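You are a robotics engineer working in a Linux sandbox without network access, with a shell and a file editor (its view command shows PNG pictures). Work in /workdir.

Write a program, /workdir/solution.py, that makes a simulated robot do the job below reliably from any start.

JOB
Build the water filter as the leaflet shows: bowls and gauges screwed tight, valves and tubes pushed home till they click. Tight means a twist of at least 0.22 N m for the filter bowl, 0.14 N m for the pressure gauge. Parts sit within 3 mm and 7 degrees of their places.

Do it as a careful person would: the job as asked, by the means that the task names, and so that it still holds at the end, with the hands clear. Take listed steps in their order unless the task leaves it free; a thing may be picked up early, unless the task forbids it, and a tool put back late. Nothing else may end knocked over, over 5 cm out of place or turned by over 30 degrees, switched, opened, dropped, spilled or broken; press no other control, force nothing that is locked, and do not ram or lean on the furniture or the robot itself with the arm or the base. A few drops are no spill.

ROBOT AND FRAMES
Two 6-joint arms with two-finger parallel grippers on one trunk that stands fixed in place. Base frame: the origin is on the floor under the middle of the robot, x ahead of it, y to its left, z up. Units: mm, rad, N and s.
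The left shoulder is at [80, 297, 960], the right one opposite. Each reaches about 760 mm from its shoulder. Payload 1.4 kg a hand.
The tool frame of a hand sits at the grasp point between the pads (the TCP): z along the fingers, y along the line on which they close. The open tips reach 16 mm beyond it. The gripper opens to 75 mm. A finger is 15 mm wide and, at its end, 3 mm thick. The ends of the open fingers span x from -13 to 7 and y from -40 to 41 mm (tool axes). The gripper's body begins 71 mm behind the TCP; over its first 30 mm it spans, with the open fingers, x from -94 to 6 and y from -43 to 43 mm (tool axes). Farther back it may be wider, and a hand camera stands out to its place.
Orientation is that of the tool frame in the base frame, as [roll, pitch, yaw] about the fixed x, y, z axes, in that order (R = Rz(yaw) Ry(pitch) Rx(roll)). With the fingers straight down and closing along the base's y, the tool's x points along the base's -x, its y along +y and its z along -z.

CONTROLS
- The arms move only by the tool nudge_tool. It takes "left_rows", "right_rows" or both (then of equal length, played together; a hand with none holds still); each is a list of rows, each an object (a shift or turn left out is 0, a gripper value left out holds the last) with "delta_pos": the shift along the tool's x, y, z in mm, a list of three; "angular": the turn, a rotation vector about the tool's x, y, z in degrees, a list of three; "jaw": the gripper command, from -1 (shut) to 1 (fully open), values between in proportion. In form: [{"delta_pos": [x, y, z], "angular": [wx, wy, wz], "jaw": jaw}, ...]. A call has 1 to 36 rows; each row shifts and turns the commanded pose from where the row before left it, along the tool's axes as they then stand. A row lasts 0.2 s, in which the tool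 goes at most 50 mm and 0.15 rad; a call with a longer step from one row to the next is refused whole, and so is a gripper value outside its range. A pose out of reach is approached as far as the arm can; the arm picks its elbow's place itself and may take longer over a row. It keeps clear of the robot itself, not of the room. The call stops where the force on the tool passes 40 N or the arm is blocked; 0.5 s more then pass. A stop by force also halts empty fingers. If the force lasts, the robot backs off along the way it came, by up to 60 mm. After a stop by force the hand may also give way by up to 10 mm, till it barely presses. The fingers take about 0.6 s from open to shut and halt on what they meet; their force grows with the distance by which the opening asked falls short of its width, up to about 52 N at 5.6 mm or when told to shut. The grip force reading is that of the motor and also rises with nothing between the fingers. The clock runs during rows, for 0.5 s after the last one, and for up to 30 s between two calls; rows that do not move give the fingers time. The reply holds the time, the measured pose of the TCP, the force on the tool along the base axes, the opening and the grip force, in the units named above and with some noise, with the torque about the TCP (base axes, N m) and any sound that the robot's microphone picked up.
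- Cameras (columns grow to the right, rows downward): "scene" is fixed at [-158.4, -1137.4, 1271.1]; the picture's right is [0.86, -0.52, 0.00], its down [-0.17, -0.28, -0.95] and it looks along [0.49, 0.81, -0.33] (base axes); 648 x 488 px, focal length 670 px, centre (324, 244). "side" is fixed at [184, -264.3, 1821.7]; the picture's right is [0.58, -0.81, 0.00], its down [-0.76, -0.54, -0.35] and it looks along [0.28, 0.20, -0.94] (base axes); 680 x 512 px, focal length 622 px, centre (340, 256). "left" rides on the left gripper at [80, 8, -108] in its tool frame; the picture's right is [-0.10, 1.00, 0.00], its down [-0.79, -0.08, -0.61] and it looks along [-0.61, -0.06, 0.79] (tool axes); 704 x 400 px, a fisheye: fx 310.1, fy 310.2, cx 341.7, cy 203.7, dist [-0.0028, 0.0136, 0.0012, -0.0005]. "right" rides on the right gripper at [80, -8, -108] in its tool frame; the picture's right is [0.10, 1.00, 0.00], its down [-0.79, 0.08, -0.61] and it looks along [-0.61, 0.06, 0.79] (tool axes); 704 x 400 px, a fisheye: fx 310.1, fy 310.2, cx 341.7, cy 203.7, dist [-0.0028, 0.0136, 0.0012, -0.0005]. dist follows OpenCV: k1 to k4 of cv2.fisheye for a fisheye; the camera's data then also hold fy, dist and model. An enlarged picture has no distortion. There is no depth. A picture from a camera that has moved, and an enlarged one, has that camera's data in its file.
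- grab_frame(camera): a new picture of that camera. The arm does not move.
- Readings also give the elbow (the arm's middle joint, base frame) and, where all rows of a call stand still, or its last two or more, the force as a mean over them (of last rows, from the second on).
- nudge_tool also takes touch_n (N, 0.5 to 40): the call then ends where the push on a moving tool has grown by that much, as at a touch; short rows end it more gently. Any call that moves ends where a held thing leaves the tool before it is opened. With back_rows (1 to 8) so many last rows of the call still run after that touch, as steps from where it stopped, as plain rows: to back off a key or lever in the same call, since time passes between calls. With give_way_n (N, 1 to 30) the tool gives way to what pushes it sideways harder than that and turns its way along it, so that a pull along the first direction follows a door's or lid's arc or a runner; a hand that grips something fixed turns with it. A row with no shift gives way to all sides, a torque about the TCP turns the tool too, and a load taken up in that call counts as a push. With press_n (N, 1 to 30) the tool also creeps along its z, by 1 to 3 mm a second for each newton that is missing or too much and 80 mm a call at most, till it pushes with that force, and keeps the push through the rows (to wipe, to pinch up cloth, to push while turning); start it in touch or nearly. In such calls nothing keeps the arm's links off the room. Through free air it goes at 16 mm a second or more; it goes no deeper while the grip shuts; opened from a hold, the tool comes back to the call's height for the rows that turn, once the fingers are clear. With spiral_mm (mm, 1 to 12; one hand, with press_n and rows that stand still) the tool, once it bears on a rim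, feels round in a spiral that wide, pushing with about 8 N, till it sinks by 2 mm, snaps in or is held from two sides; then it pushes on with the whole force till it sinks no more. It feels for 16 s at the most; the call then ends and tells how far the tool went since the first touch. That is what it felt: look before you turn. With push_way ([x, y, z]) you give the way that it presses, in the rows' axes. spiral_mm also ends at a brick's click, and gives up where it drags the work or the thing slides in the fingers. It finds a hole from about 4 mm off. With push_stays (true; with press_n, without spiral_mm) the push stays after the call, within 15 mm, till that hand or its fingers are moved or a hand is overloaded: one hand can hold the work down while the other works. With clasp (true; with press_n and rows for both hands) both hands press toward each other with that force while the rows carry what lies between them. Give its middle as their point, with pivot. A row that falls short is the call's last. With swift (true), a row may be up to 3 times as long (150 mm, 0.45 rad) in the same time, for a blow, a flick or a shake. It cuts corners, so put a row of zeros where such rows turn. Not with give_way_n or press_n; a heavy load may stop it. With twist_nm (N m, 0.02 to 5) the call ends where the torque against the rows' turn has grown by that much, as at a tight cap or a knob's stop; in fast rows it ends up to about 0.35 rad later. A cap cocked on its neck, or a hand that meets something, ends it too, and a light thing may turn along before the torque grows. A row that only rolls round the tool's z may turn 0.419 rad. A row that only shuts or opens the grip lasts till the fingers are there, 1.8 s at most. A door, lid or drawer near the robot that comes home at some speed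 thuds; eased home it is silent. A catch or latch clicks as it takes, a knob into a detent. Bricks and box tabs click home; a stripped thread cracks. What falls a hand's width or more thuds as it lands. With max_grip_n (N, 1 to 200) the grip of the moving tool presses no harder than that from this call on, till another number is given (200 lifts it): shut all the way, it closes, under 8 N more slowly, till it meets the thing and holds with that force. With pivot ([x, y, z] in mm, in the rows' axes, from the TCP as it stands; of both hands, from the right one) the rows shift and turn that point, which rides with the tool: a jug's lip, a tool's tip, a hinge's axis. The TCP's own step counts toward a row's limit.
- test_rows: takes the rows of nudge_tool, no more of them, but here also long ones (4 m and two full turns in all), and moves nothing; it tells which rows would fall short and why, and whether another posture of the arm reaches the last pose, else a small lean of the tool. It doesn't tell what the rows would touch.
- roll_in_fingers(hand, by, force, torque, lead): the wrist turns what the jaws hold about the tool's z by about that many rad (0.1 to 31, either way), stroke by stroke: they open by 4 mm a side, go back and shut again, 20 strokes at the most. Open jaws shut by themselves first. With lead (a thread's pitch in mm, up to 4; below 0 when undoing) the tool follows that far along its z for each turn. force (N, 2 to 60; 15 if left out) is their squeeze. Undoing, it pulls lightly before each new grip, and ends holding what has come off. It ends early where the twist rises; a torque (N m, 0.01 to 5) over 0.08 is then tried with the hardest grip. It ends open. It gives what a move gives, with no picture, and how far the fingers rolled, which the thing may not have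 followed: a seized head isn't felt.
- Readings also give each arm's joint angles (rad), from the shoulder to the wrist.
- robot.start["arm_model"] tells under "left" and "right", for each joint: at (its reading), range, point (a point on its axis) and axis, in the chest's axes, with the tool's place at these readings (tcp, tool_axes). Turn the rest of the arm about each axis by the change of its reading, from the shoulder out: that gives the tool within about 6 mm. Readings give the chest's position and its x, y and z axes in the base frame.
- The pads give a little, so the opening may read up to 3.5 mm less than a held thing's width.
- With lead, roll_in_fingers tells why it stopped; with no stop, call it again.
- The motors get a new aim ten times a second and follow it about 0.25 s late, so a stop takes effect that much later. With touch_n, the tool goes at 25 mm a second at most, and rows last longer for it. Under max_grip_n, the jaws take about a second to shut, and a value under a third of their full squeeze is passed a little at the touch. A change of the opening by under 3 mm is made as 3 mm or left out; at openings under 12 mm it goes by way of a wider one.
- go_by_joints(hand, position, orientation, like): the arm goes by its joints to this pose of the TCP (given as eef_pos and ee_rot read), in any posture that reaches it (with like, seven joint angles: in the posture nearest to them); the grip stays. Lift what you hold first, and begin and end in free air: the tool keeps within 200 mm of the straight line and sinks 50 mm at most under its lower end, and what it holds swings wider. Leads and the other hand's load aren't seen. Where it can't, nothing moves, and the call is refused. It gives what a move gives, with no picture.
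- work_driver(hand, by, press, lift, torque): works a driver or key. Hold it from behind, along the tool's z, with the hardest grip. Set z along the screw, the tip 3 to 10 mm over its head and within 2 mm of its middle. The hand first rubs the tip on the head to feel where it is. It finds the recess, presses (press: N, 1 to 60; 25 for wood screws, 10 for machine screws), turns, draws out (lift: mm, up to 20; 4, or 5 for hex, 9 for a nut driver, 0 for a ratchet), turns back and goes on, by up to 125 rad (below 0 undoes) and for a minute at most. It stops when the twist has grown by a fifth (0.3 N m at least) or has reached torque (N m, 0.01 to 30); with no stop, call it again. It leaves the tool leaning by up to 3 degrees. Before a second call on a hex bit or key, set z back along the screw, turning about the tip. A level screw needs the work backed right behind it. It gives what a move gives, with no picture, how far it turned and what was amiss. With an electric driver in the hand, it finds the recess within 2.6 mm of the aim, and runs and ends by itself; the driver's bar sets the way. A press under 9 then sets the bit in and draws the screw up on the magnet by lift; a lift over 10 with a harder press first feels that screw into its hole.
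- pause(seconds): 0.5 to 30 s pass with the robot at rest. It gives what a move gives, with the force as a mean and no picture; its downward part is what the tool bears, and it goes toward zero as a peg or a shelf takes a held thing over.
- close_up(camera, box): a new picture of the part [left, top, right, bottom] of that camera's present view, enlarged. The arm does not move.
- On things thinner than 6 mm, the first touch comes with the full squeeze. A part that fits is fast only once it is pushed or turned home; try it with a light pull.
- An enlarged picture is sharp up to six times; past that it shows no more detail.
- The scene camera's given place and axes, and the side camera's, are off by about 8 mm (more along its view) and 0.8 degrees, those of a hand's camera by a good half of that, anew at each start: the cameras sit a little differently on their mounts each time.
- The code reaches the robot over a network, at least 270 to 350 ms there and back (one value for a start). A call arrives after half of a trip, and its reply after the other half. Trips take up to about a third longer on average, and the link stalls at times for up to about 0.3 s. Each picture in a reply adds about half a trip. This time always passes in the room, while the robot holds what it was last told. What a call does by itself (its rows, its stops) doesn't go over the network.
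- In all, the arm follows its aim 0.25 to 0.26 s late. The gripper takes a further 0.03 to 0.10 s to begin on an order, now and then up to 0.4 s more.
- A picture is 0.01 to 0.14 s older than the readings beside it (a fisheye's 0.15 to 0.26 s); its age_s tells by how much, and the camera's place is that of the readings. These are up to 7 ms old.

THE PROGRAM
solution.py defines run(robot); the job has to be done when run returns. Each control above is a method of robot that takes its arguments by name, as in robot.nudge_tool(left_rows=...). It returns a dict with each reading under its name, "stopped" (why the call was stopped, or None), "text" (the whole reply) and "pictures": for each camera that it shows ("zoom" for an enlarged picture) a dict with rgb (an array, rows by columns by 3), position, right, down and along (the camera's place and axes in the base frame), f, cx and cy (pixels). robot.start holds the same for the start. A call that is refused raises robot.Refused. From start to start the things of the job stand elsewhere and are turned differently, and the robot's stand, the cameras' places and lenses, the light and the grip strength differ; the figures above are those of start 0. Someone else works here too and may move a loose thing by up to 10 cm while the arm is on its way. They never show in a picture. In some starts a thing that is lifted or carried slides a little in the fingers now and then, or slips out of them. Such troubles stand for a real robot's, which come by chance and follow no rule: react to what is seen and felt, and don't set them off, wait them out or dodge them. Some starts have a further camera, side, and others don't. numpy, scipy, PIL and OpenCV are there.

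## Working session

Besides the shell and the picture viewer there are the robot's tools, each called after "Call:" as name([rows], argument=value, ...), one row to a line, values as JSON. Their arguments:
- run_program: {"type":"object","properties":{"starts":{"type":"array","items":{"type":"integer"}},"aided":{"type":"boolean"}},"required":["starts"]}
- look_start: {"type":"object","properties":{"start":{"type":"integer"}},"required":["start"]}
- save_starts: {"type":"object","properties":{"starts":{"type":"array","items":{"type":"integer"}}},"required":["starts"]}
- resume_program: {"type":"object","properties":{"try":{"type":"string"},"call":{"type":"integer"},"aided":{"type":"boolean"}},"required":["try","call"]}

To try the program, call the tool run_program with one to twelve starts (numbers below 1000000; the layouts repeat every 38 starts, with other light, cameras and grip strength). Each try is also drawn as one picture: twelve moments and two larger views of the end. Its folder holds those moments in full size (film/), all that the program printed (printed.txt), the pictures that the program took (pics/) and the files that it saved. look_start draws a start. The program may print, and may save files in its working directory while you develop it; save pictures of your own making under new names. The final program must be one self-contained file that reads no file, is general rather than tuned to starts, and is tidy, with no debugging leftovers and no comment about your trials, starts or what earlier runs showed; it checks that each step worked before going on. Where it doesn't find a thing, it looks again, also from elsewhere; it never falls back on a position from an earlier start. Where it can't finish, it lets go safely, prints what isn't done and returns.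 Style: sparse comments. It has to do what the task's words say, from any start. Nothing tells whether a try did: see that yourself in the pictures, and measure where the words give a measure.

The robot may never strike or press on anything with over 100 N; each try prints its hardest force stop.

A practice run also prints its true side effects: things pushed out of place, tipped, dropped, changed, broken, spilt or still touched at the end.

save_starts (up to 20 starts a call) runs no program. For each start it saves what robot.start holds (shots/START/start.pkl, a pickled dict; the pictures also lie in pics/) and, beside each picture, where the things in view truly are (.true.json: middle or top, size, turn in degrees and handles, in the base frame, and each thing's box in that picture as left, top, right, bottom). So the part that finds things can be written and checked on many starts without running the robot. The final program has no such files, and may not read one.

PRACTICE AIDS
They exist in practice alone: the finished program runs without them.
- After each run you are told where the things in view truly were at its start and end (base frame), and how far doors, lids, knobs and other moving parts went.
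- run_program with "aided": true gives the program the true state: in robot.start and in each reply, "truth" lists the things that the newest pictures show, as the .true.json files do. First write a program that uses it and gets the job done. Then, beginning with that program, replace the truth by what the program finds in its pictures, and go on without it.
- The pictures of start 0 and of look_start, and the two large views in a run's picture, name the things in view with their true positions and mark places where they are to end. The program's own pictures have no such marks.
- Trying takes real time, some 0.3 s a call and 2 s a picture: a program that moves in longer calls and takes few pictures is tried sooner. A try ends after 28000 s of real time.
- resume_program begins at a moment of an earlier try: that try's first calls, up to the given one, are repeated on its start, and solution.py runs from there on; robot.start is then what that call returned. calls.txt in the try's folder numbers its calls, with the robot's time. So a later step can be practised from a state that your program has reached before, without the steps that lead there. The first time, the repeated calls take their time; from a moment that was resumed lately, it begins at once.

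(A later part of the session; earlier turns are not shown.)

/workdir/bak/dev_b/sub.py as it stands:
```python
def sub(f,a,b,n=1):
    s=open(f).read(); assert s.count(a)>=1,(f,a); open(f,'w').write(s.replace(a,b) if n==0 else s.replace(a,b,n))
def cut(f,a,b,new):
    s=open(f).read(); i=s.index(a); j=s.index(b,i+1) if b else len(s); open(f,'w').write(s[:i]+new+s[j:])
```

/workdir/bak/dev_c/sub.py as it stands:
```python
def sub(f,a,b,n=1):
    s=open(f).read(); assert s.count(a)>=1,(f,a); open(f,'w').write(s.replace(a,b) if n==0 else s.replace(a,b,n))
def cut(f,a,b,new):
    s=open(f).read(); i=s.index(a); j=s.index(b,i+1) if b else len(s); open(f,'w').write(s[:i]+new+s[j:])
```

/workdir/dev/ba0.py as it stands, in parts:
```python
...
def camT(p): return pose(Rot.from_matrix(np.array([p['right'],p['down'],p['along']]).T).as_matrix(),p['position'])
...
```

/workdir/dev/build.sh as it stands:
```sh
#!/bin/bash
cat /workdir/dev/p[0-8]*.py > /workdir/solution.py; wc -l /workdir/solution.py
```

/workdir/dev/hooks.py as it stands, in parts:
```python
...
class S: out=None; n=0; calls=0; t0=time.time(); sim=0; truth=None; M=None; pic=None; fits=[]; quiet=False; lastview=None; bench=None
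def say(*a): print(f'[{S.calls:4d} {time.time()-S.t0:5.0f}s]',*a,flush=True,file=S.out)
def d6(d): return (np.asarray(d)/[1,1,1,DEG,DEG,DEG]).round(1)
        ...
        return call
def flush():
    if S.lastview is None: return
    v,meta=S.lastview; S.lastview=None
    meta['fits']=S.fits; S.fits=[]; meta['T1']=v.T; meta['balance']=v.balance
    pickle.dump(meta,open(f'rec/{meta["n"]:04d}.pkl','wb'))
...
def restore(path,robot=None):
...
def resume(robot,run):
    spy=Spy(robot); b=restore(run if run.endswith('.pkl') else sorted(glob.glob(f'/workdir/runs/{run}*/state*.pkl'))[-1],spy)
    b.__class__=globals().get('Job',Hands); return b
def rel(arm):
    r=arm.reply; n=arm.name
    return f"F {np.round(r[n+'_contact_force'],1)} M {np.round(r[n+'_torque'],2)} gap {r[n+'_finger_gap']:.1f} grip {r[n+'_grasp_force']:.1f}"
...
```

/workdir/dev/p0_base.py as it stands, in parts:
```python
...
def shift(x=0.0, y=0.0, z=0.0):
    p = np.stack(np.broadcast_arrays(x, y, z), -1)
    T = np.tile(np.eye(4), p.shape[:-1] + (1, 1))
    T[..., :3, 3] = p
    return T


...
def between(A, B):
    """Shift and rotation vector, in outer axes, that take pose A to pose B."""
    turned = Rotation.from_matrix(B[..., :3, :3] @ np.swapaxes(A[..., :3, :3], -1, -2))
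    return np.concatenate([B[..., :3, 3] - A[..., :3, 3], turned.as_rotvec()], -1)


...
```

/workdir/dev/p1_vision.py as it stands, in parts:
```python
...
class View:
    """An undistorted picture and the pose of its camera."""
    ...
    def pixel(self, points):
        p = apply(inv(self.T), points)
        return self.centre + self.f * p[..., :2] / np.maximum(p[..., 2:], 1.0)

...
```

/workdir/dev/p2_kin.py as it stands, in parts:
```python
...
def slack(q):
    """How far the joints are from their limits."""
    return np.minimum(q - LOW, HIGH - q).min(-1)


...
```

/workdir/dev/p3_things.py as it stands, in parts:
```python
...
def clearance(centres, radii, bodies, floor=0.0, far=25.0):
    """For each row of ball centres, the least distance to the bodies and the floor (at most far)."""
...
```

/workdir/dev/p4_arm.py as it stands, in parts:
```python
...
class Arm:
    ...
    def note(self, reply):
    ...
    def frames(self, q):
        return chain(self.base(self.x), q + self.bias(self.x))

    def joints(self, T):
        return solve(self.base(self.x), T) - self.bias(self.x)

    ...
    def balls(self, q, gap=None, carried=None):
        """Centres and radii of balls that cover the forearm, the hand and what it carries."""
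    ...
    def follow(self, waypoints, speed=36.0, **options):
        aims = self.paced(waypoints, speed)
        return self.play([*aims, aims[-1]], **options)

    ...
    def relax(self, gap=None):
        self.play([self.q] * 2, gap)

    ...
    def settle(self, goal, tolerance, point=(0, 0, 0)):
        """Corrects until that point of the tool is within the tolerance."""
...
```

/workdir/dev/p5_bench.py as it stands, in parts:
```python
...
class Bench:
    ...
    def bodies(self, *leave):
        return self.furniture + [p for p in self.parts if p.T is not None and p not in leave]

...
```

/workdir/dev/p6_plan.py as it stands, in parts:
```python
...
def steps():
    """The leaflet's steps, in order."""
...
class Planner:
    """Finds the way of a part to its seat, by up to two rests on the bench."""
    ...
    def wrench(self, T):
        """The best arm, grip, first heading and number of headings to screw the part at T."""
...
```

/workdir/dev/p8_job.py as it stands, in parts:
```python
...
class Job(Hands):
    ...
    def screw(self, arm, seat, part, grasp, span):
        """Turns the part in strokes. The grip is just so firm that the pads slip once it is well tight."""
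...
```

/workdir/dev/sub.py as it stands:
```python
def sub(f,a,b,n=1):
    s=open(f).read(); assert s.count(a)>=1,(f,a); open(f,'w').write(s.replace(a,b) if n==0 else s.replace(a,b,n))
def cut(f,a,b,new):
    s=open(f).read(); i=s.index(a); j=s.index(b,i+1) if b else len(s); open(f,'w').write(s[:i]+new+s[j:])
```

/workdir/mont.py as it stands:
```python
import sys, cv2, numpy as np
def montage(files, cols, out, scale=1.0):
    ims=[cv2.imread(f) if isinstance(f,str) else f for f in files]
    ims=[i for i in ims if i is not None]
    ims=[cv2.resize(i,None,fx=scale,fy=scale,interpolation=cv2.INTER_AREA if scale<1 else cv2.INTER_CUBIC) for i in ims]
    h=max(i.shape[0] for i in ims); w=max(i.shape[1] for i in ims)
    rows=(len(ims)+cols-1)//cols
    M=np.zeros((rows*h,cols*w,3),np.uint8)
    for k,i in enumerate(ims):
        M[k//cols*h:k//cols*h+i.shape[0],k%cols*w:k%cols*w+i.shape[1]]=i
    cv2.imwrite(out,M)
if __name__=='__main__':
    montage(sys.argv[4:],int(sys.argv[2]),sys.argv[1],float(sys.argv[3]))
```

```bash
cd /workdir; f=runs/042_start39/log.txt; awk -F'[][ ]+' '$2>=385 && $2<=432' $f | grep -v "TEXT\|route" | cut -c1-190; echo; awk -F'[][ ]+' '$2>=895 && $2<=1003' $f | grep -v "TEXT\|route" | cut -c1-190
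```

```text
[ 390   637s]    hover 9 calls tol 1.2 left [-0.3  0.3  1.3] el 1.14
[ 392   639s]    grip F [-0.2  0.   0.4] M [-0.02  0.01  0.02] gap 33.0 grip 59.9
[ 395   644s]    see_held 0.6741573033707865 held at [-172.5 -210.3   58.1] lean [ 44.6 -35.8] err [ 2.  -0.   0.3] yaw -39/-40.0 tilt 92.6/91
[ 395   644s]    see_held 0.6629213483146067 held at [-172.5 -210.3   58.2] lean [ 44.6 -35.8] err [ 1.9 -0.   0.4] yaw -39/-40.0 tilt 92.6/91
[ 397   651s]    see_held 0.6741573033707865 held at [  6.9  76.1 143.8] lean [0.7 1.2] err [ 5.7 -0.6 -1.7] yaw 61/-165.0 tilt 1.3/1
[ 397   651s]    see_held 0.6741573033707865 held at [  7.   76.1 143.8] lean [0.6 1.2] err [ 5.7 -0.6 -1.7] yaw 61/-165.0 tilt 1.3/1
[ 401   656s]    see_held 0.7613636363636364 held at [  9.1  80.9 143.4] lean [0.4 0.9] err [ 4.6  0.9 -1.1] yaw 65/-165.0 tilt 1.0/1
[ 404   661s]    see_held 0.6931818181818182 held at [ 8.9 80.7 53.4] lean [0.3 0.3] err [ 5.3  0.  -2.1] yaw 44/-165.0 tilt 0.4/1
[ 405   662s]    hover 1 calls tol 0.8 left [-0.   0.1  1.3] el 1.17
[ 406   664s]    STOP nudge_tool stopped in row 2 (right hand): the force on the tool passed its limit at 40 N (the readings are from after the stop); the commanded pose is now the measured 
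[ 406   664s]    lower to 6.7 got [-0.1  2.8  8.8] F [-2.3 -3.5 -0.7] M [ 0.12 -0.32  0.1 ] gap 33.0 grip 59.7
[ 408   666s]    see_held 0.5930232558139535 held at [ 7.2 84.3 43.1] lean [ 1.  -0.1] err [ 0.3  4.2 -1.5] yaw -6/-166.0 tilt 1.0/0
[ 415   675s]    see_held 0.6352941176470588 held at [11.1 79.5 58.3] lean [-0.8  1. ] err [ 2.2  2.6 -2.3] yaw 127/-168.0 tilt 1.3/2
[ 420   681s]    see_held 0.6352941176470588 held at [ 7.3 79.7 55.8] lean [0.  0.5] err [ 3.4  2.3 -1.7] yaw 84/-167.0 tilt 0.5/1
[ 429   691s]    hover 9 calls tol 0.8 left [ 0.1  0.3 -0.7] el 1.18
[ 430   692s]    lower to 6.7 got [ 0.4  0.4 10.1] F [-3.5 -4.2  1.2] M [-0.06  0.02 -0.03] gap 33.0 grip 59.7
[ 432   695s]    see_held 0.6470588235294118 held at [ 9.3 80.4 45.9] lean [0.  0.5] err [ 3.3  1.9 -1.6] yaw 87/-167.0 tilt 0.5/1
[ 432   695s] entered bowl 36 calls

[ 897  1504s]    see_held 0.6450381679389313 held at [ 29.7 146.2  48. ] lean [0.2 0.1] err [-0.2 -0.8 -1. ] yaw 32/-66.0 tilt 0.2/1
[ 899  1506s]    hover 2 calls tol 0.8 left [-0.3 -0.2  1. ] el 1.07
[ 900  1508s]    lower to 3.0 got [ 1.7 -3.4  8.7] F [-4.3  1.6  8.1] M [0.1  0.19 0.02] gap 38.4 grip 59.7
[ 903  1512s]    see_held 0.6283524904214559 held at [ 31.8 146.9  40.2] lean [0.6 2.1] err [-0.  -1.5 -0.8] yaw 74/-66.0 tilt 2.2/2
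[ 909  1520s]    see_held 0.6463878326996197 held at [ 30.  145.5  47. ] lean [ 0.4 -0.2] err [ 0.1 -0.6  0. ] yaw -32/-66.0 tilt 0.5/0
[ 915  1529s]    see_held 0.6589147286821705 held at [ 29.9 147.2  48.6] lean [ 0.1 -0.2] err [-0.1  0.2 -0.4] yaw -61/-66.0 tilt 0.2/0
[ 925  1540s]    hover 10 calls tol 0.8 left [ 0.1  1.9 -0.3] el 1.06
[ 926  1541s]    lower to 3.0 got [-1.4  0.8  6.7] F [-6.7 -0.4  0.9] M [-0.06  0.1   0.  ] gap 38.4 grip 59.5
[ 928  1544s]    see_held 0.5823754789272031 held at [ 29.  148.2  34.9] lean [ 0.5 -0.4] err [ 0.2  0.1 -0.1] yaw -37/-66.0 tilt 0.6/0
[ 928  1544s] entered gauge 37 calls
[ 929  1546s]    lower to 4.0 got [-0.1  0.2  5.2] F [ 9.7  2.4 -1.9] M [ 0.02  0.03 -0.01] gap 38.4 grip 59.7
[ 939  1561s]    grip F [-1.7  1.5  3.1] M [ 0.01  0.07 -0.02] gap 39.1 grip 16.1
[ 940  1564s]    twist 0.13 F [-2.6 -1.1  6.1] M [-0.15  0.26  0.12] gap 39.1 grip 15.8
[ 946  1572s]    grip F [ 3.9 -0.2  0. ] M [-0.04  0.05 -0.02] gap 39.1 grip 15.9
[ 947  1574s]    twist 0.13 F [-4.8 -0.6  3.3] M [-0.13  0.19  0.11] gap 39.1 grip 16.9
[ 952  1582s]    grip F [ 2.2 -0.8 -0.3] M [ 0.02  0.01 -0.01] gap 38.8 grip 16.7
[ 953  1584s]    twist 0.09 F [-4.3 -0.6  3.5] M [-0.12  0.16  0.08] gap 38.8 grip 17.2
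[ 960  1594s]    grip F [ 2.3 -1.3  0.6] M [ 0.07 -0.12 -0.03] gap 38.8 grip 16.5
[ 961  1597s]    twist 0.14 F [-4.1 -2.   5. ] M [-0.16  0.16  0.12] gap 38.8 grip 16.9
[ 967  1605s]    grip F [-0.2  1.1  0.5] M [ 0.04 -0.19 -0.07] gap 39.1 grip 15.8
[ 968  1607s]    twist 0.16 F [-3.3 -1.   3.8] M [-0.17  0.12  0.15] gap 39.1 grip 16.4
[ 975  1616s]    grip F [-0.6 -0.1 -0.1] M [0.01 0.06 0.02] gap 39.4 grip 16.2
[ 976  1619s]    twist 0.11 F [-4.  -1.   5.6] M [-0.12  0.12  0.1 ] gap 39.4 grip 16.9
[ 981  1626s]    STOP nudge_tool stopped in row 4 (left hand): the force on the tool passed its limit at 40 N (the readings are from after the stop); the commanded pose is now the measured o
[ 981  1626s] TROUBLE Trouble the hand met something
[ 983  1630s] plan gauge at [ 29. 148.  49.] c5.9 left h25 t50 285>315 rest [ -53. -280.    0.] 1 0.5s
[ 986  1636s]    see gauge True (array([ 29.1, 147.7,  49.2]), 'err [ 0.1 -0.3 -0.3] yaw 91/69.0 tilt 0.1/0')
[ 989  1642s]    see gauge True (array([ 29.5, 145.7,  48.9]), 'err [ 0.6 -2.3 -0.6] yaw -26/69.0 tilt 0.3/0')
[ 990  1643s]    see gauge True (array([ 29.6, 145.6,  48.8]), 'err [ 0.6 -2.4 -0.7] yaw -27/69.0 tilt 0.4/0')
[ 996  1650s]    grip F [-10.9  -1.3   1. ] M [-0.02 -0.52  0.08] gap 38.4 grip 60.8
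[ 999  1657s]    see_held 0.6385135135135135 held at [ 30.  149.1  39.3] lean [0.5 1.1] err [1.2 1.5 5.3] yaw 64/69.0 tilt 1.3/0
[ 999  1657s]    see_held 0.6351351351351351 held at [ 30.4 149.5  39.4] lean [0.3 1.1] err [1.5 1.8 5.4] yaw 76/69.0 tilt 1.1/0
[1000  1659s]    STOP nudge_tool stopped in row 4 (left hand): the force on the tool passed its limit at 40 N (the readings are from after the stop); the commanded pose is now the measured o
[1000  1659s] TROUBLE Trouble the arm met something on its way
[1002  1663s]    STOP nudge_tool stopped in row 6 (left hand): the force on the tool passed its limit at 44 N (the readings are from after the stop); the commanded pose is now the measured o
[1003  1665s]    STOP nudge_tool stopped in row 4 (left hand): the force on the tool passed its limit at 40 N (the readings are from after the stop); the commanded pose is now the measured o
[1003  1665s] plan gauge at [ -2. 315.  15.] c2.9 left h25 t40 0>285 seat 0.2s
```

```bash
cd /workdir; f=runs/042_start39; sed -n '968,984p' $f/calls.txt | cut -c1-330; ls $f | head -30; python3 dev/show.py 042_start39 3 0.6 935 985 990
```

```text
968 1670.8 s nudge_tool
969 1672.0 s nudge_tool
970 1673.2 s nudge_tool
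971 1676.3 s nudge_tool
972 1677.5 s nudge_tool
973 1678.8 s nudge_tool
974 1680.8 s nudge_tool
975 1682.1 s nudge_tool
976 1685.1 s nudge_tool
977 1686.5 s nudge_tool
978 1687.7 s nudge_tool
979 1690.8 s nudge_tool
980 1692.2 s nudge_tool
981 1693.7 s nudge_tool
982 1695.0 s nudge_tool
983 1697.7 s nudge_tool
984 1704.3 s nudge_tool
calls.txt
film
film.png
log.txt
pics
printed.txt
rec
solution.py
state0078.pkl
state0092.pkl
state0118.pkl
state0139.pkl
state0172.pkl
state0190.pkl
state0239.pkl
state0256.pkl
state0282.pkl
state0298.pkl
state0318.pkl
state0337.pkl
state0371.pkl
state0396.pkl
state0544.pkl
state0575.pkl
state0597.pkl
state0706.pkl
state0722.pkl
state0872.pkl
state0891.pkl
state0981.pkl
```

View /tmp/m.png

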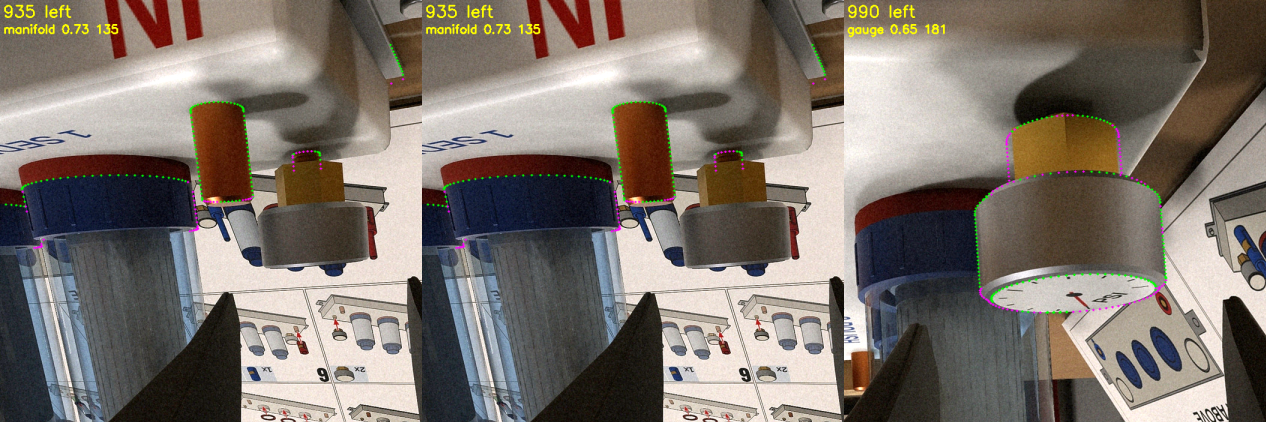

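```bash
cd /workdir; python3 - <<'E'
import sys; sys.path.insert(0,'/workdir/dev')
from sub import sub
sub('/workdir/dev/hooks.py',"def flush():",'''@(lambda f:(setattr(Arm,'play',(lambda old:lambda *a,**k:f(old,*a,**k))(Arm.play)),f)[1])
def _trace(old,a,path,gap=None,free=True,**k):
    T0=a.T
    try: return old(a,path,gap,free,**k)
    finally:
        T=a.T; G=a.frames(path[-1])[-1]; b=S.bench; who=sys._getframe(2).f_code.co_name
        fr=sys._getframe(2); names=[]
        while fr and len(names)<3:
            if '/p' in fr.f_code.co_filename[-20:]: names.append(fr.f_code.co_name)
            fr=fr.f_back
        room=clearance(*a.balls(a.q[None]),b.bodies(S.active),-10)[0] if b else 0
        with open('trace.txt','a') as f: print(S.calls,a.name[0],'<'.join(names),len(path),'at',T[:3,3].round(1),'moved',d6(between(T0,T)),'short',d6(between(T,G)),rel(a),'room %.1f'%room,'q',a.q.round(2),file=f)
def flush():''')
E
cat > solution.py <<'E'
import sys
sys.path.insert(0,'/workdir/dev')
from hooks import *
def peek(robot,at,r=70):
    for cam in ('scene','side'):
        try:
            p=robot.grab_frame(camera=cam)['pictures'][cam]
            uv=View(p,camT(p)).pixel(np.array([at])+S.M)[0]
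            robot.close_up(camera=cam,box=[int(uv[0]-r),int(uv[1]-r),int(uv[0]+r),int(uv[1]+r)])
        except Exception as e: say(e)
def run(robot):
    b=resume(robot,'/workdir/runs/042_start39/state0981.pkl'); S.quiet=True; S.calls=976
    arm=b.arms[0]; seat=b.steps[3][0]; S.active=part=next(p for p in b.parts if p.kind is GAUGE and p.T[2,3]>20)
    arm.note(robot.start); arm.command=arm.q
    try:
        part.T=shift(z=5)@seat.T
        arm, grip, heading, span = Planner(b, part).wrench(part.T); say(arm.name,part.kind.tilts[grip]/DEG,heading*15,span)
        part.T=shift(z=2.3)@seat.T
        grasp = part.kind.grasps[grip, heading]
        angles=np.linspace(0, span * 15 - 4, span + 1) * DEG
        arm.relax(); arm.relax(arm.gap + SPARE + 3)
        arm.follow([arm.joints(part.T @ rz(-a) @ grasp) for a in angles[-2::-1]], 30.0)
        peek(robot,[0,150,80])
        arm.settle(part.T @ grasp, 2.0)
        b.screw(arm, seat, part, grasp, span)
    except Trouble as t: say(t); peek(robot,[0,150,80])
    finally: flush()
E
```

```text
(no output)
```

Call:
resume_program(try="042_start39", call=976, aided=true)

```text
start 39: the program ran to its end; ended at 1714 s after 24 calls; force stops 1, the hardest at 40 N; side effects: none; picture: runs/043_start39/film.png
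truly, at the start (base frame, mm): bowl gasket middle [415.0, 173.0, 755.0], turned -90.0 degrees; sediment cartridge middle [430.0, 405.0, 782.0], turned 173.0 degrees; bowl gasket middle [415.0, 85.0, 755.0], turned -90.0 degrees; carbon cartridge middle [368.0, 260.0, 782.0], turned -136.0 degrees; bowl gasket middle [415.0, -3.0, 755.0], turned -90.0 degrees; polishing cartridge middle [519.0, 492.0, 782.0], turned -70.0 degrees; filter bowl middle [368.0, -351.0, 767.0], turned 0.0 degrees; filter bowl middle [441.0, -165.0, 767.0], turned -39.0 degrees; filter bowl middle [691.0, -197.0, 767.0], turned 144.0 degrees; pressure gauge middle [446.0, 270.0, 757.0], turned 8.0 degrees; inlet valve middle [371.0, 490.0, 751.0], turned -59.0 degrees; inlet tube middle [492.0, -280.0, 781.0], turned -90.0 degrees; pressure gauge middle [567.0, 399.0, 757.0], turned 127.0 degrees; outlet valve middle [489.0, -42.0, 751.0], turned -2.0 degrees; outlet tube middle [548.0, -280.0, 781.0], turned -90.0 degrees
truly, at the end (base frame, mm): bowl gasket middle [573.0, 165.0, 773.0], turned 89.0 degrees; sediment cartridge middle [573.0, 164.0, 832.0], turned 161.0 degrees; bowl gasket middle [573.0, 85.0, 773.0], turned -47.0 degrees; carbon cartridge middle [572.0, 85.0, 832.0], turned -135.0 degrees; bowl gasket middle [573.0, 5.0, 773.0], turned -30.0 degrees; polishing cartridge middle [573.0, 5.0, 832.0], turned -71.0 degrees; filter bowl middle [573.0, 5.0, 839.0], turned 177.0 degrees; filter bowl middle [573.0, 165.0, 839.0], turned -170.0 degrees; filter bowl middle [573.0, 85.0, 839.0], turned 172.0 degrees; pressure gauge middle [594.0, 233.0, 791.0], turned 60.0 degrees; inlet valve middle [371.0, 490.0, 751.0], turned -59.0 degrees; inlet tube middle [492.0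, -280.0, 781.0], turned -90.0 degrees; pressure gauge middle [567.0, 399.0, 757.0], turned 127.0 degrees; outlet valve middle [489.0, -42.0, 751.0], turned -2.0 degrees; outlet tube middle [548.0, -280.0, 781.0], turned -90.0 degrees; leaflet middle [754.0, 85.0, 873.0], turned -90.0 degrees
```

```bash
cd /workdir; f=runs/043_start39; cut -c1-200 $f/log.txt; cut -c1-220 $f/trace.txt; ls $f/pics | tail -12
```

```text
[ 976  1204s] left 65.0 345 3
[ 990  1224s]    hover 10 calls tol 2.0 left [-2.3  0.4 -2.2] el 2.12
[ 992  1227s]    grip F [ 1.9  0.3 -3.1] M [ 0.    0.02 -0.02] gap 0.0 grip 0.1
[ 992  1227s] the fingers missed the gauge
977 l relax 2 at [ 26.4 146.8  60.7] moved [ 0.  -0.  -0.1 -0.  -0.1 -0.1] short [-0.   0.   0.1  0.   0.1  0.1] F [-4.2 -1.   5.4] M [-0.1   0.1   0.12] gap 39.4 grip 17.0 room 15.3 q [ 0.09  0.81  1.77 -0.32 -0.91 -0.6
978 l relax 2 at [ 22.5 147.1  55.2] moved [-3.9  0.3 -5.5  0.3  0.8 -0.3] short [ 4.4 -0.3  5.9 -0.3 -0.8  0.3] F [0.6 0.  2. ] M [-0.06 -0.07 -0.04] gap 55.4 grip 0.2 room 9.6 q [ 0.09  0.81  1.78 -0.3  -0.91 -0.69]
979 l follow 12 at [ 22.  153.9  52.5] moved [-0.5  6.8 -2.7  1.2 -0.6 41.2] short [ 4.9 -0.8  8.7 -0.7 -1.5  0.4] F [ 2.9  0.3 -4. ] M [ 0.03  0.1  -0.05] gap 55.4 grip 0.0 room 4.3 q [-0.09  0.72  2.14 -0.9  -0.15 -0.1
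980 l follow<line<settle 3 at [ 23.2 151.7  54.7] moved [ 1.3 -2.1  2.2 -0.  -0.4 -0.2] short [ 4.5 -2.8  7.6 -0.7 -1.4  0.3] F [ 0.   0.  -4.5] M [-0.16 -0.19 -0.19] gap 55.1 grip 0.1 room 2.7 q [-0.09  0.72  2.13 -0.9 
981 l creep<hover<settle 2 at [ 23.5 150.9  55.3] moved [ 0.3 -0.9  0.7  0.  -0.1  0. ] short [ 5.  -2.6  8.1 -0.6 -1.4  0.1] F [-2.1  3.9 -4. ] M [-0.25 -0.43 -0.32] gap 55.1 grip 0.1 room 1.9 q [-0.09  0.71  2.13 -0.9 
982 l creep<hover<settle 2 at [ 23.3 150.8  55.5] moved [-0.2 -0.1  0.2  0.1  0.5  0.1] short [ 6.4 -3.9 10.3 -0.8 -2.2 -0.1] F [-9.2  6.3 -3.7] M [-0.56 -0.82 -0.65] gap 54.7 grip 0.1 room 1.4 q [-0.09  0.71  2.13 -0.89
983 l creep<hover<settle 2 at [ 23.5 150.1  55.8] moved [ 0.2 -0.7  0.3 -0.   0.1 -0.2] short [ 7.6 -5.3 12.3 -0.8 -2.6 -0.1] F [-5.8  5.  -5.2] M [-0.48 -0.79 -0.55] gap 54.7 grip 0.1 room 0.8 q [-0.09  0.71  2.13 -0.88
984 l creep<hover<settle 2 at [ 23.4 150.6  55.9] moved [-0.1  0.5  0.1  0.1  0.1  0.2] short [ 9.1 -5.7 14.3 -0.9 -3.  -0.3] F [-9.   7.3 -6.8] M [-0.51 -0.77 -0.6 ] gap 54.7 grip 0.1 room 1.0 q [-0.09  0.71  2.13 -0.88
985 l creep<hover<settle 2 at [ 23.6 150.2  56.2] moved [ 0.2 -0.5  0.2 -0.   0.2 -0.1] short [10.4 -6.2 16.  -0.9 -3.5 -0.3] F [-13.5   8.5  -4.1] M [-0.77 -1.11 -0.76] gap 54.7 grip 0.1 room 0.5 q [-0.09  0.71  2.12 -0
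986 l creep<hover<settle 2 at [ 23.5 149.7  56.4] moved [-0.  -0.4  0.2  0.2  0.1  0.1] short [11.6 -6.7 17.6 -1.1 -3.8 -0.5] F [-13.4  10.8  -5.2] M [-0.86 -1.2  -0.87] gap 54.7 grip 0.1 room -0.2 q [-0.1   0.7   2.12 -
987 l creep<hover<settle 2 at [ 23.3 149.5  56.3] moved [-0.2 -0.2 -0.1  0.   0.2 -0.1] short [12.9 -7.1 19.1 -1.2 -4.2 -0.4] F [-13.2  11.   -5.5] M [-1.06 -1.4  -1.07] gap 54.7 grip 0.1 room -0.4 q [-0.1   0.7   2.12 -
988 l creep<hover<settle 2 at [ 23.6 149.6  56.6] moved [ 0.2  0.1  0.3  0.  -0.   0. ] short [14.  -7.4 20.5 -1.3 -4.4 -0.5] F [-16.9  12.7  -5.7] M [-1.02 -1.39 -1.09] gap 54.7 grip 0.1 room -0.5 q [-0.1   0.7   2.12 -
989 l creep<hover<settle 2 at [ 23.4 149.6  56.8] moved [-0.2  0.   0.2  0.1  0.2 -0.1] short [15.2 -7.9 21.6 -1.5 -4.9 -0.4] F [-16.6  12.8  -5.3] M [-1.1  -1.46 -1.12] gap 54.7 grip 0.0 room -0.7 q [-0.1   0.7   2.12 -
990 l creep<hover<settle 2 at [ 23.4 149.3  56.8] moved [ 0.1 -0.3 -0.  -0.   0.  -0.1] short [16.3 -8.3 22.9 -1.4 -5.1 -0.4] F [-20.2  12.8  -3.7] M [-1.13 -1.59 -1.18] gap 54.7 grip 0.1 room -0.9 q [-0.1   0.7   2.12 -
991 l grip<screw 1 at [ 39.  141.6  77.8] moved [15.6 -7.7 21.  -0.8 -4.9 -0.4] short [ 0.8 -0.   1.8 -0.6 -0.2 -0. ] F [ 3.1  0.8 -3.1] M [0.02 0.04 0.  ] gap 0.0 grip 0.1 room 3.6 q [-0.11  0.7   2.1  -0.91 -0.14 -0.11
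992 l grip<screw 2 at [ 39.  141.6  77.9] moved [-0.1 -0.   0.  -0.  -0.  -0. ] short [ 1.4 -0.9  2.7 -0.6 -0.4 -0.1] F [ 1.9  0.3 -3.1] M [ 0.    0.02 -0.02] gap 0.0 grip 0.1 room 3.6 q [-0.11  0.7   2.1  -0.91 -0.14 -0
1048_side.json
1048_side.png
1049_zoom.json
1049_zoom.png
1063_scene.json
1063_scene.png
1064_zoom.json
1064_zoom.png
1065_side.json
1065_side.png
1066_zoom.json
1066_zoom.png
```

```bash
cd /workdir; python3 - <<'E'
import cv2,glob
from mont import montage
fs=sorted(glob.glob('runs/043_start39/pics/*zoom.png'))[-4:]
montage([cv2.imread(f) for f in fs[:2]],2,'/tmp/m.png',0.9)
E
```

```text
(no output)
```

View /tmp/m.png

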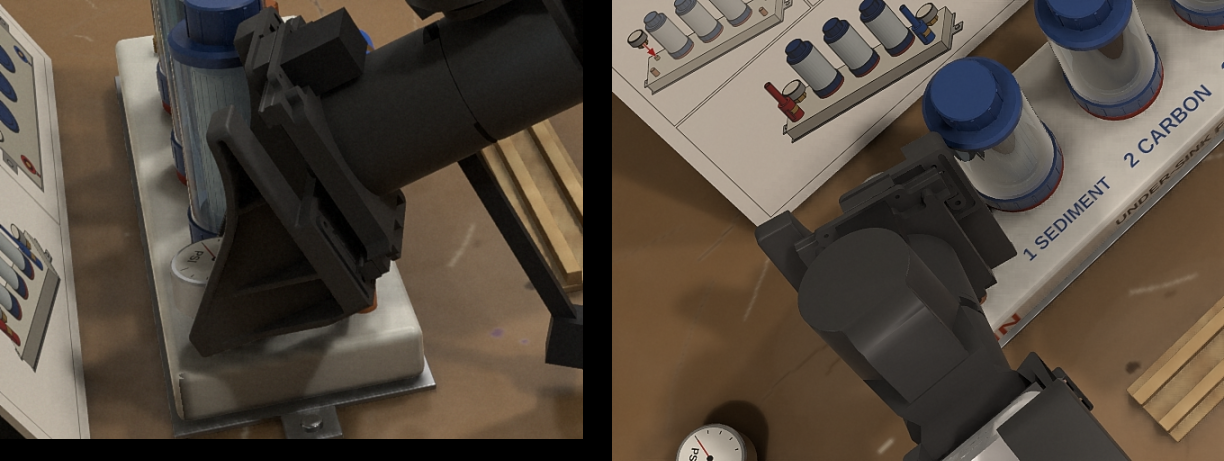

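```bash
cd /workdir/dev; cat pl6.py | head -40; cat > t1.py <<'E'
from hooks import *
import sys
b=restore('/workdir/runs/042_start39/state0981.pkl')
part=next(p for p in b.parts if p.kind is GAUGE and p.T[2,3]>20)
seat=b.steps[3][0]; T=shift(z=2)@seat.T
hs=np.arange(195,376,15)
for Mx,My in [(565,85),(565,-115),(515,-115),(515,85)]:
  for arm in b.arms:
    arm.x[:]=0; arm.x[:2]=540-Mx,-My
    print('M',Mx,My,arm.name,'   ',' '.join(f'{h%360:7d}' for h in hs))
    for t in (-20,0,10,20,30,40,50,65):
        tools=T@shift(z=25)@aim(hs*DEG,t*DEG)@shift(z=-4); q=arm.joints(tools)
        m=np.minimum(slack(q),q[:,2]-0.6); c=clearance(*arm.balls(q,53.0),b.bodies(part)+[WALL],-4,25)
        if ((m>0.05)&(c>0)).any(): print(f'   tilt {t:3d}        ',' '.join(f'{a:4.2f}/{d:2.0f}' if a>0 and d>-3 else '      .' for a,d in zip(m,c)))
E
OMP_NUM_THREADS=1 python3 t1.py
```

```text
from pl1 import *
import multiprocessing,hooks
def plan_all(b,tag,verbose=False):
    out=[]
    for seat in sum(steps(),[]):
        ps=sorted((p for p in b.parts if p.kind is seat.kind and not p.fitted),key=lambda p:norm(p.centre-seat.T[:3,3]))
        if not ps: p=Part(seat.kind); p.T=seat.T; p.fitted=True; b.parts.append(p); continue
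        for p in ps:
            t=time.time(); T0=p.T; line=f'{tag} {seat.kind.name[:12]:12s} {p.centre[:2].round()} yaw {np.arctan2(p.T[1,2],p.T[0,2])/DEG:.0f}'; c=None; n=0
            try:
                for n in range(1,5):
                    m=Planner(b,p).plan(seat); c=c or m.cost
                    line+=f' | c{m.cost:.0f} {m.arm.name[0]} h{p.kind.levels[m.grip]:.0f} t{p.kind.tilts[m.grip]/DEG:.0f} {m.take*15}>{m.put*15} '+('' if m.last else f'{m.goal[:2,3].round()}{"L" if abs(m.goal[2,2])<.5 else ""}')
                    if m.last: break
                    p.T=m.goal
                if p.kind in (BOWL,GAUGE):
                    p.T=shift(z=seat.free)@seat.T; a,g,h,s=Planner(b,p).wrench(p.T); line+=f' W {a.name[0]} t{p.kind.tilts[g]/DEG:.0f} {h*15} x{s}'
                break
            except Trouble as e: line+=' FAIL'; c=99; p.T=T0
        out.append((c,n,seat.kind.name,line+f' {time.time()-t:.1f}s')); p.T=seat.T; p.fitted=True
    return out
def real(n): return plan_all(layout(n),f'L{n}')
if __name__=='__main__':
    hooks.S.out=open('/dev/null','w')
    res=sum(multiprocessing.Pool(2).map(real,range(12)),[])
    for c,n,k,l in res:
        if c>float(sys.argv[1]) or len(sys.argv)>2 and sys.argv[2] in k: print(l)
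    print('moves',sum(r[1] for r in res)/12)
M 565 85 left         195     210     225     240     255     270     285     300     315     330     345       0      15
   tilt  40               .       .       .       .       .       . 0.35/ 9 0.65/-2       .       .       .       .       .
   tilt  50               .       .       .       .       .       . 0.45/11 0.78/14 0.95/ 4 1.16/-0       .       .       .
   tilt  65               .       .       .       .       .       .       . 0.55/ 6 0.78/ 9 0.84/ 9 0.74/ 1       .       .
M 565 85 right         195     210     225     240     255     270     285     300     315     330     345       0      15
M 565 -115 left         195     210     225     240     255     270     285     300     315     330     345       0      15
   tilt  40               .       .       .       .       .       . 0.12/ 9 0.41/-2       .       .       .       .       .
   tilt  50               .       .       .       .       .       . 0.43/11 0.69/14 0.83/ 4 0.89/-0       .       .       .
   tilt  65               .       .       .       .       . 0.19/-1       . 0.87/ 6 0.97/ 9 0.90/ 9 0.93/ 1       .       .
M 565 -115 right         195     210     225     240     255     270     285     300     315     330     345       0      15
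   tilt  65               .       .       .       .       .       .       .       .       .       . 0.49/ 1       .       .
M 515 -115 left         195     210     225     240     255     270     285     300     315     330     345       0      15
   tilt  30               .       .       .       .       . 0.13/ 2       .       .       .       .       .       .       .
   tilt  40               .       .       .       .       . 0.36/13 0.63/ 9 0.80/-2       .       .       .       .       .
   tilt  50               .       .       .       .       . 0.52/14 0.83/11 1.02/14 1.12/ 4 1.16/-0       .       .       .
   tilt  65               .       .       .       .       . 0.47/-1       . 0.90/ 6 0.82/ 9 0.77/ 9 0.81/ 1       .       .
M 515 -115 right         195     210     225     240     255     270     285     300     315     330     345       0      15
   tilt  65               .       .       .       .       .       .       .       .       . 0.25/ 9 0.61/ 1       .       .
M 515 85 left         195     210     225     240     255     270     285     300     315     330     345       0      15
   tilt  30               .       .       .       . 0.23/ 6 0.49/ 2       .       .       .       .       .       .       .
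   tilt  40               .       .       .       . 0.06/13 0.46/13 0.78/ 9 0.94/-2       .       .       .       .       .
   tilt  50               .       .       .       .       . 0.38/14 0.68/11 0.78/14 0.95/ 4 0.97/-0       .       .       .
   tilt  65               .       .       .       .       . 0.16/-1       . 0.54/ 6 0.77/ 9 0.71/ 9 0.60/ 1       .       .
M 515 85 right         195     210     225     240     255     270     285     300     315     330     345       0      15
```

```bash
cd /workdir; f=runs/042_start42/log.txt; awk -F'[][ ]+' '$2>=795 && $2<=1084' $f | grep -v "TEXT\|route\|grip F" | cut -c1-170 | awk '/twist/{printf "%s ", $4 $5; next} {print}' | head -70; python3 dev/show.py 042_start42 3 0.55 1054 1056 1058 1060 1063 1084
```

```text
twist0.56 [ 801  1398s] check bowl True [0. 0. 0. 0. 0. 0.] TRUE [ 8. 80. 99.] yaw 71.0 tilt 0 want [ 8.5 80.  99.5]
[ 801  1398s] plan gauge at [-38. 236.  15.] c11.4 left h25 t40 330>285 seat 0.5s
[ 805  1406s]    see inlet valve True (array([-163.6,  188. ,    9.1]), 'err [0.8 3.2 2.2] yaw 156/-114.0 tilt 89.6/90')
[ 805  1406s]    see gauge True (array([-36.9, 236. ,  14.9]), 'err [-0.9  0.  -0.6] yaw 5/8.0 tilt 0.5/0')
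[ 805  1406s]    see gauge True (array([-36.8, 236. ,  14.9]), 'err [-0.8 -0.  -0.6] yaw 2/8.0 tilt 0.6/0')
[ 808  1411s]    see gauge True (array([-37.1, 233.9,  14.2]), 'err [-1.1 -2.1 -1.3] yaw 135/8.0 tilt 0.3/0')
[ 812  1415s]    see gauge True (array([-36.6, 234.2,  14.1]), 'err [-0.6 -1.8 -1.4] yaw 141/8.0 tilt 0.3/0')
[ 819  1423s]    see_held 0.56353591160221 held at [-38.7 234.4  24.4] lean [ 0.4 -0. ] err [-0.6 -1.6 -0.6] yaw -3/7.0 tilt 0.4/1
[ 819  1423s]    see_held 0.5642458100558659 held at [-38.7 234.4  24.4] lean [ 0.4 -0. ] err [-0.6 -1.6 -0.6] yaw -3/7.0 tilt 0.4/1
[ 822  1430s]    see_held 0.6125461254612546 held at [ 29.3 148.2  56.1] lean [-0.3 -0.4] err [ 0.2 -1.9 -0.9] yaw -128/-37.0 tilt 0.5/1
[ 822  1430s]    see_held 0.6162361623616236 held at [ 29.3 148.2  56.1] lean [-0.3 -0.4] err [ 0.2 -1.9 -0.9] yaw -128/-37.0 tilt 0.5/1
[ 825  1435s]    see_held 0.6259842519685039 held at [ 30.4 146.7  50.3] lean [-0.2  0.1] err [ 0.3 -1.3 -0.7] yaw 167/-38.0 tilt 0.2/1
[ 835  1448s]    hover 10 calls tol 0.8 left [-0.5  0.1 -1.1] el 1.08
[ 836  1450s]    lower to 3.0 got [ 0.5 -0.3  5.2] F [-9.1  3.2  0.5] M [-0.02  0.05  0.01] gap 38.5 grip 51.5
[ 838  1452s]    see_held 0.6147859922178989 held at [ 29.3 148.1  35.3] lean [0.9 0.3] err [ 0.6  0.2 -0.7] yaw 17/-39.0 tilt 1.0/1
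[ 838  1452s] entered gauge 18 calls
[ 839  1454s]    lower to 4.0 got [ 0.3 -0.4  5.2] F [-9.9  2.9  1.2] M [-0.04 -0.05  0.01] gap 38.5 grip 50.9
twist0.15 twist0.12 twist0.13 twist0.13 twist0.16 twist0.13 twist0.13 twist0.14 twist0.12 twist0.14 twist0.09 twist0.12 twist0.11 twist0.12 twist0.11 twist0.10 twist0.15 twist0.13 twist0.14 twist0.08 0.09F 0.15F 0.11F 0.09F 0.15F 0.10F 0.29F 0.40F [1054  1755s] check gauge True [0. 0. 0. 0. 0. 0.] TRUE [ 29. 148.  47.] yaw -39.0 tilt 0 want [ 29.2 148.   47. ]
[1054  1756s] plan gauge at [-37. 236.  15.] c2.9 right h25 t40 0>75 seat 0.4s
[1058  1765s]    see inlet valve True (array([-164.6,  188.8,    9.4]), 'err [-0.2  4.   2.4] yaw 156/-114.0 tilt 89.5/90')
[1063  1774s]    see gauge True (array([-211.7,  307.3,   15.6]), 'err [-3.7  0.3  0.1] yaw -158/-63.0 tilt 0.1/0')
[1063  1774s] plan gauge at [-212.  307.   16.] c2.9 right h25 t40 0>75 seat 0.3s
[1067  1781s]    see inlet valve True (array([-163.5,  188.4,    9.3]), 'err [0.9 3.5 2.4] yaw 156/-114.0 tilt 89.4/90')
[1067  1781s]    see gauge True (array([-207.8,  307.8,   15.8]), 'err [0.2 0.8 0.3] yaw 177/-63.0 tilt 0.0/0')
[1082  1791s]    hover 10 calls tol 3.0 left [ 4.7 -3.3 12. ] el 0.96
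[1084  1793s]    see gauge True (array([-207.8,  307.6,   16. ]), 'err [0.2 0.6 0.5] yaw 6/-63.0 tilt 0.8/0')
[1084  1793s] TROUBLE Refused row 1 steps farther than a row can; nothing moved
[1084  1794s] plan gauge at [-208.  308.   16.] c2.9 right h25 t40 0>75 seat 0.3s
[1084  1794s] TROUBLE Refused row 1 steps farther than a row can; nothing moved
[1084  1795s] plan gauge at [-208.  308.   16.] c2.9 right h25 t40 0>75 seat 0.3s
[1084  1795s] TROUBLE Refused row 1 steps farther than a row can; nothing moved
[1084  1795s] plan gauge at [-208.  308.   16.] c2.9 right h25 t40 0>75 seat 0.3s
[1084  1796s] TROUBLE Refused row 1 steps farther than a row can; nothing moved
[1084  1796s] plan gauge at [-208.  308.   16.] c2.9 right h25 t40 0>75 seat 0.3s
[1084  1796s] TROUBLE Refused row 1 steps farther than a row can; nothing moved
```

View /tmp/m.png

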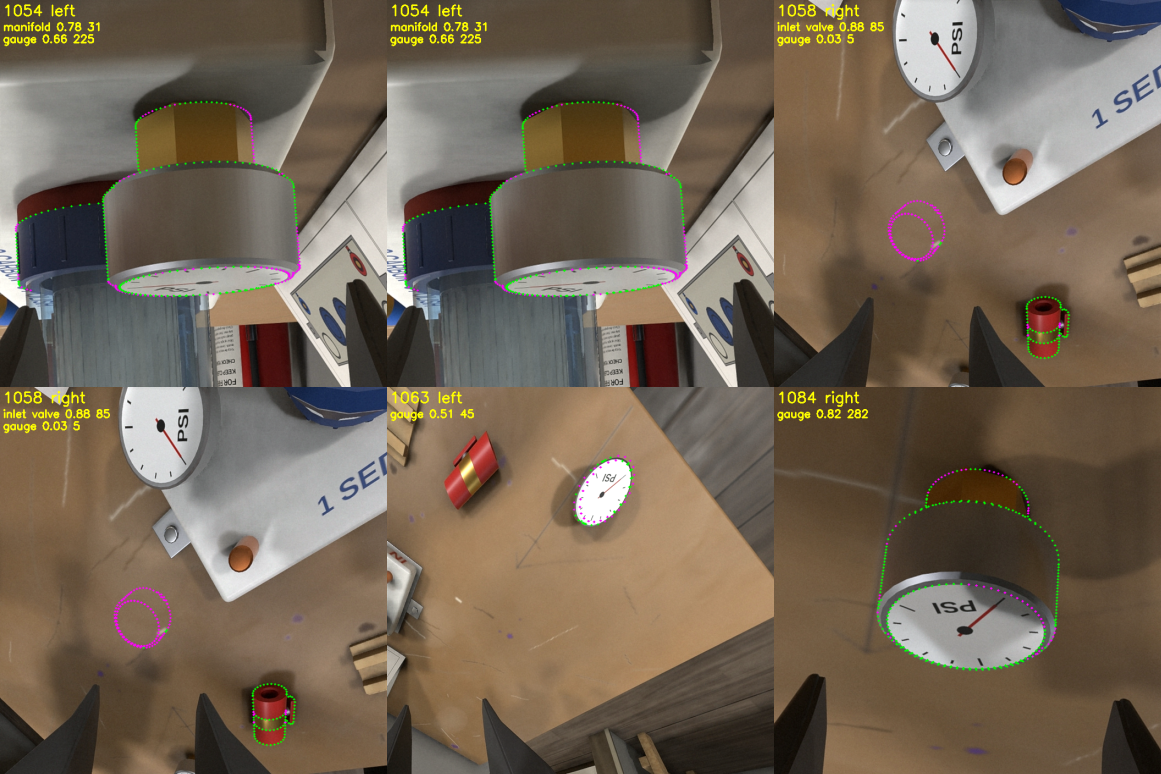

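```bash
cd /workdir; f=runs/042_start43/log.txt; awk -F'[][ ]+' '$2>=1424 && $2<=1436' $f | cut -c1-170; python3 dev/show.py 042_start43 3 0.55 1427 1430 1430r 1435 1563 1575
```

```text
[1424  2356s] check gauge True [0. 0. 0. 0. 0. 0.] TRUE [  29. -148.   47.] yaw 100.0 tilt 0 want [  29.2 -148.    47. ]
[1424  2356s] plan inlet valve at [-107.  354.    9.] c6.0 left h42 t-40 300>300 rest [-60. 320.   0.] 1 0.7s
[1427  2362s]    see inlet valve True (array([-106.7,  353.3,    8.7]), 'err [0.1 2.2 1.8] yaw 152/-118.0 tilt 89.5/90')
[1427  2362s]    route 3 0.1s
[1430  2367s]    see inlet valve False 
[1430  2367s] TROUBLE Trouble the inlet valve is not as it was
[1435  2373s]    see inlet valve True (array([-106.6,  352.9,    9.1]), 'err [0.2 1.9 2.2] yaw 152/-118.0 tilt 89.7/90')
[1435  2375s] plan outlet valve at [  87. -430.    9.] c10.5 right h8 t130 120>120 rest [-210. -401.   13.] 0 2.2s
```

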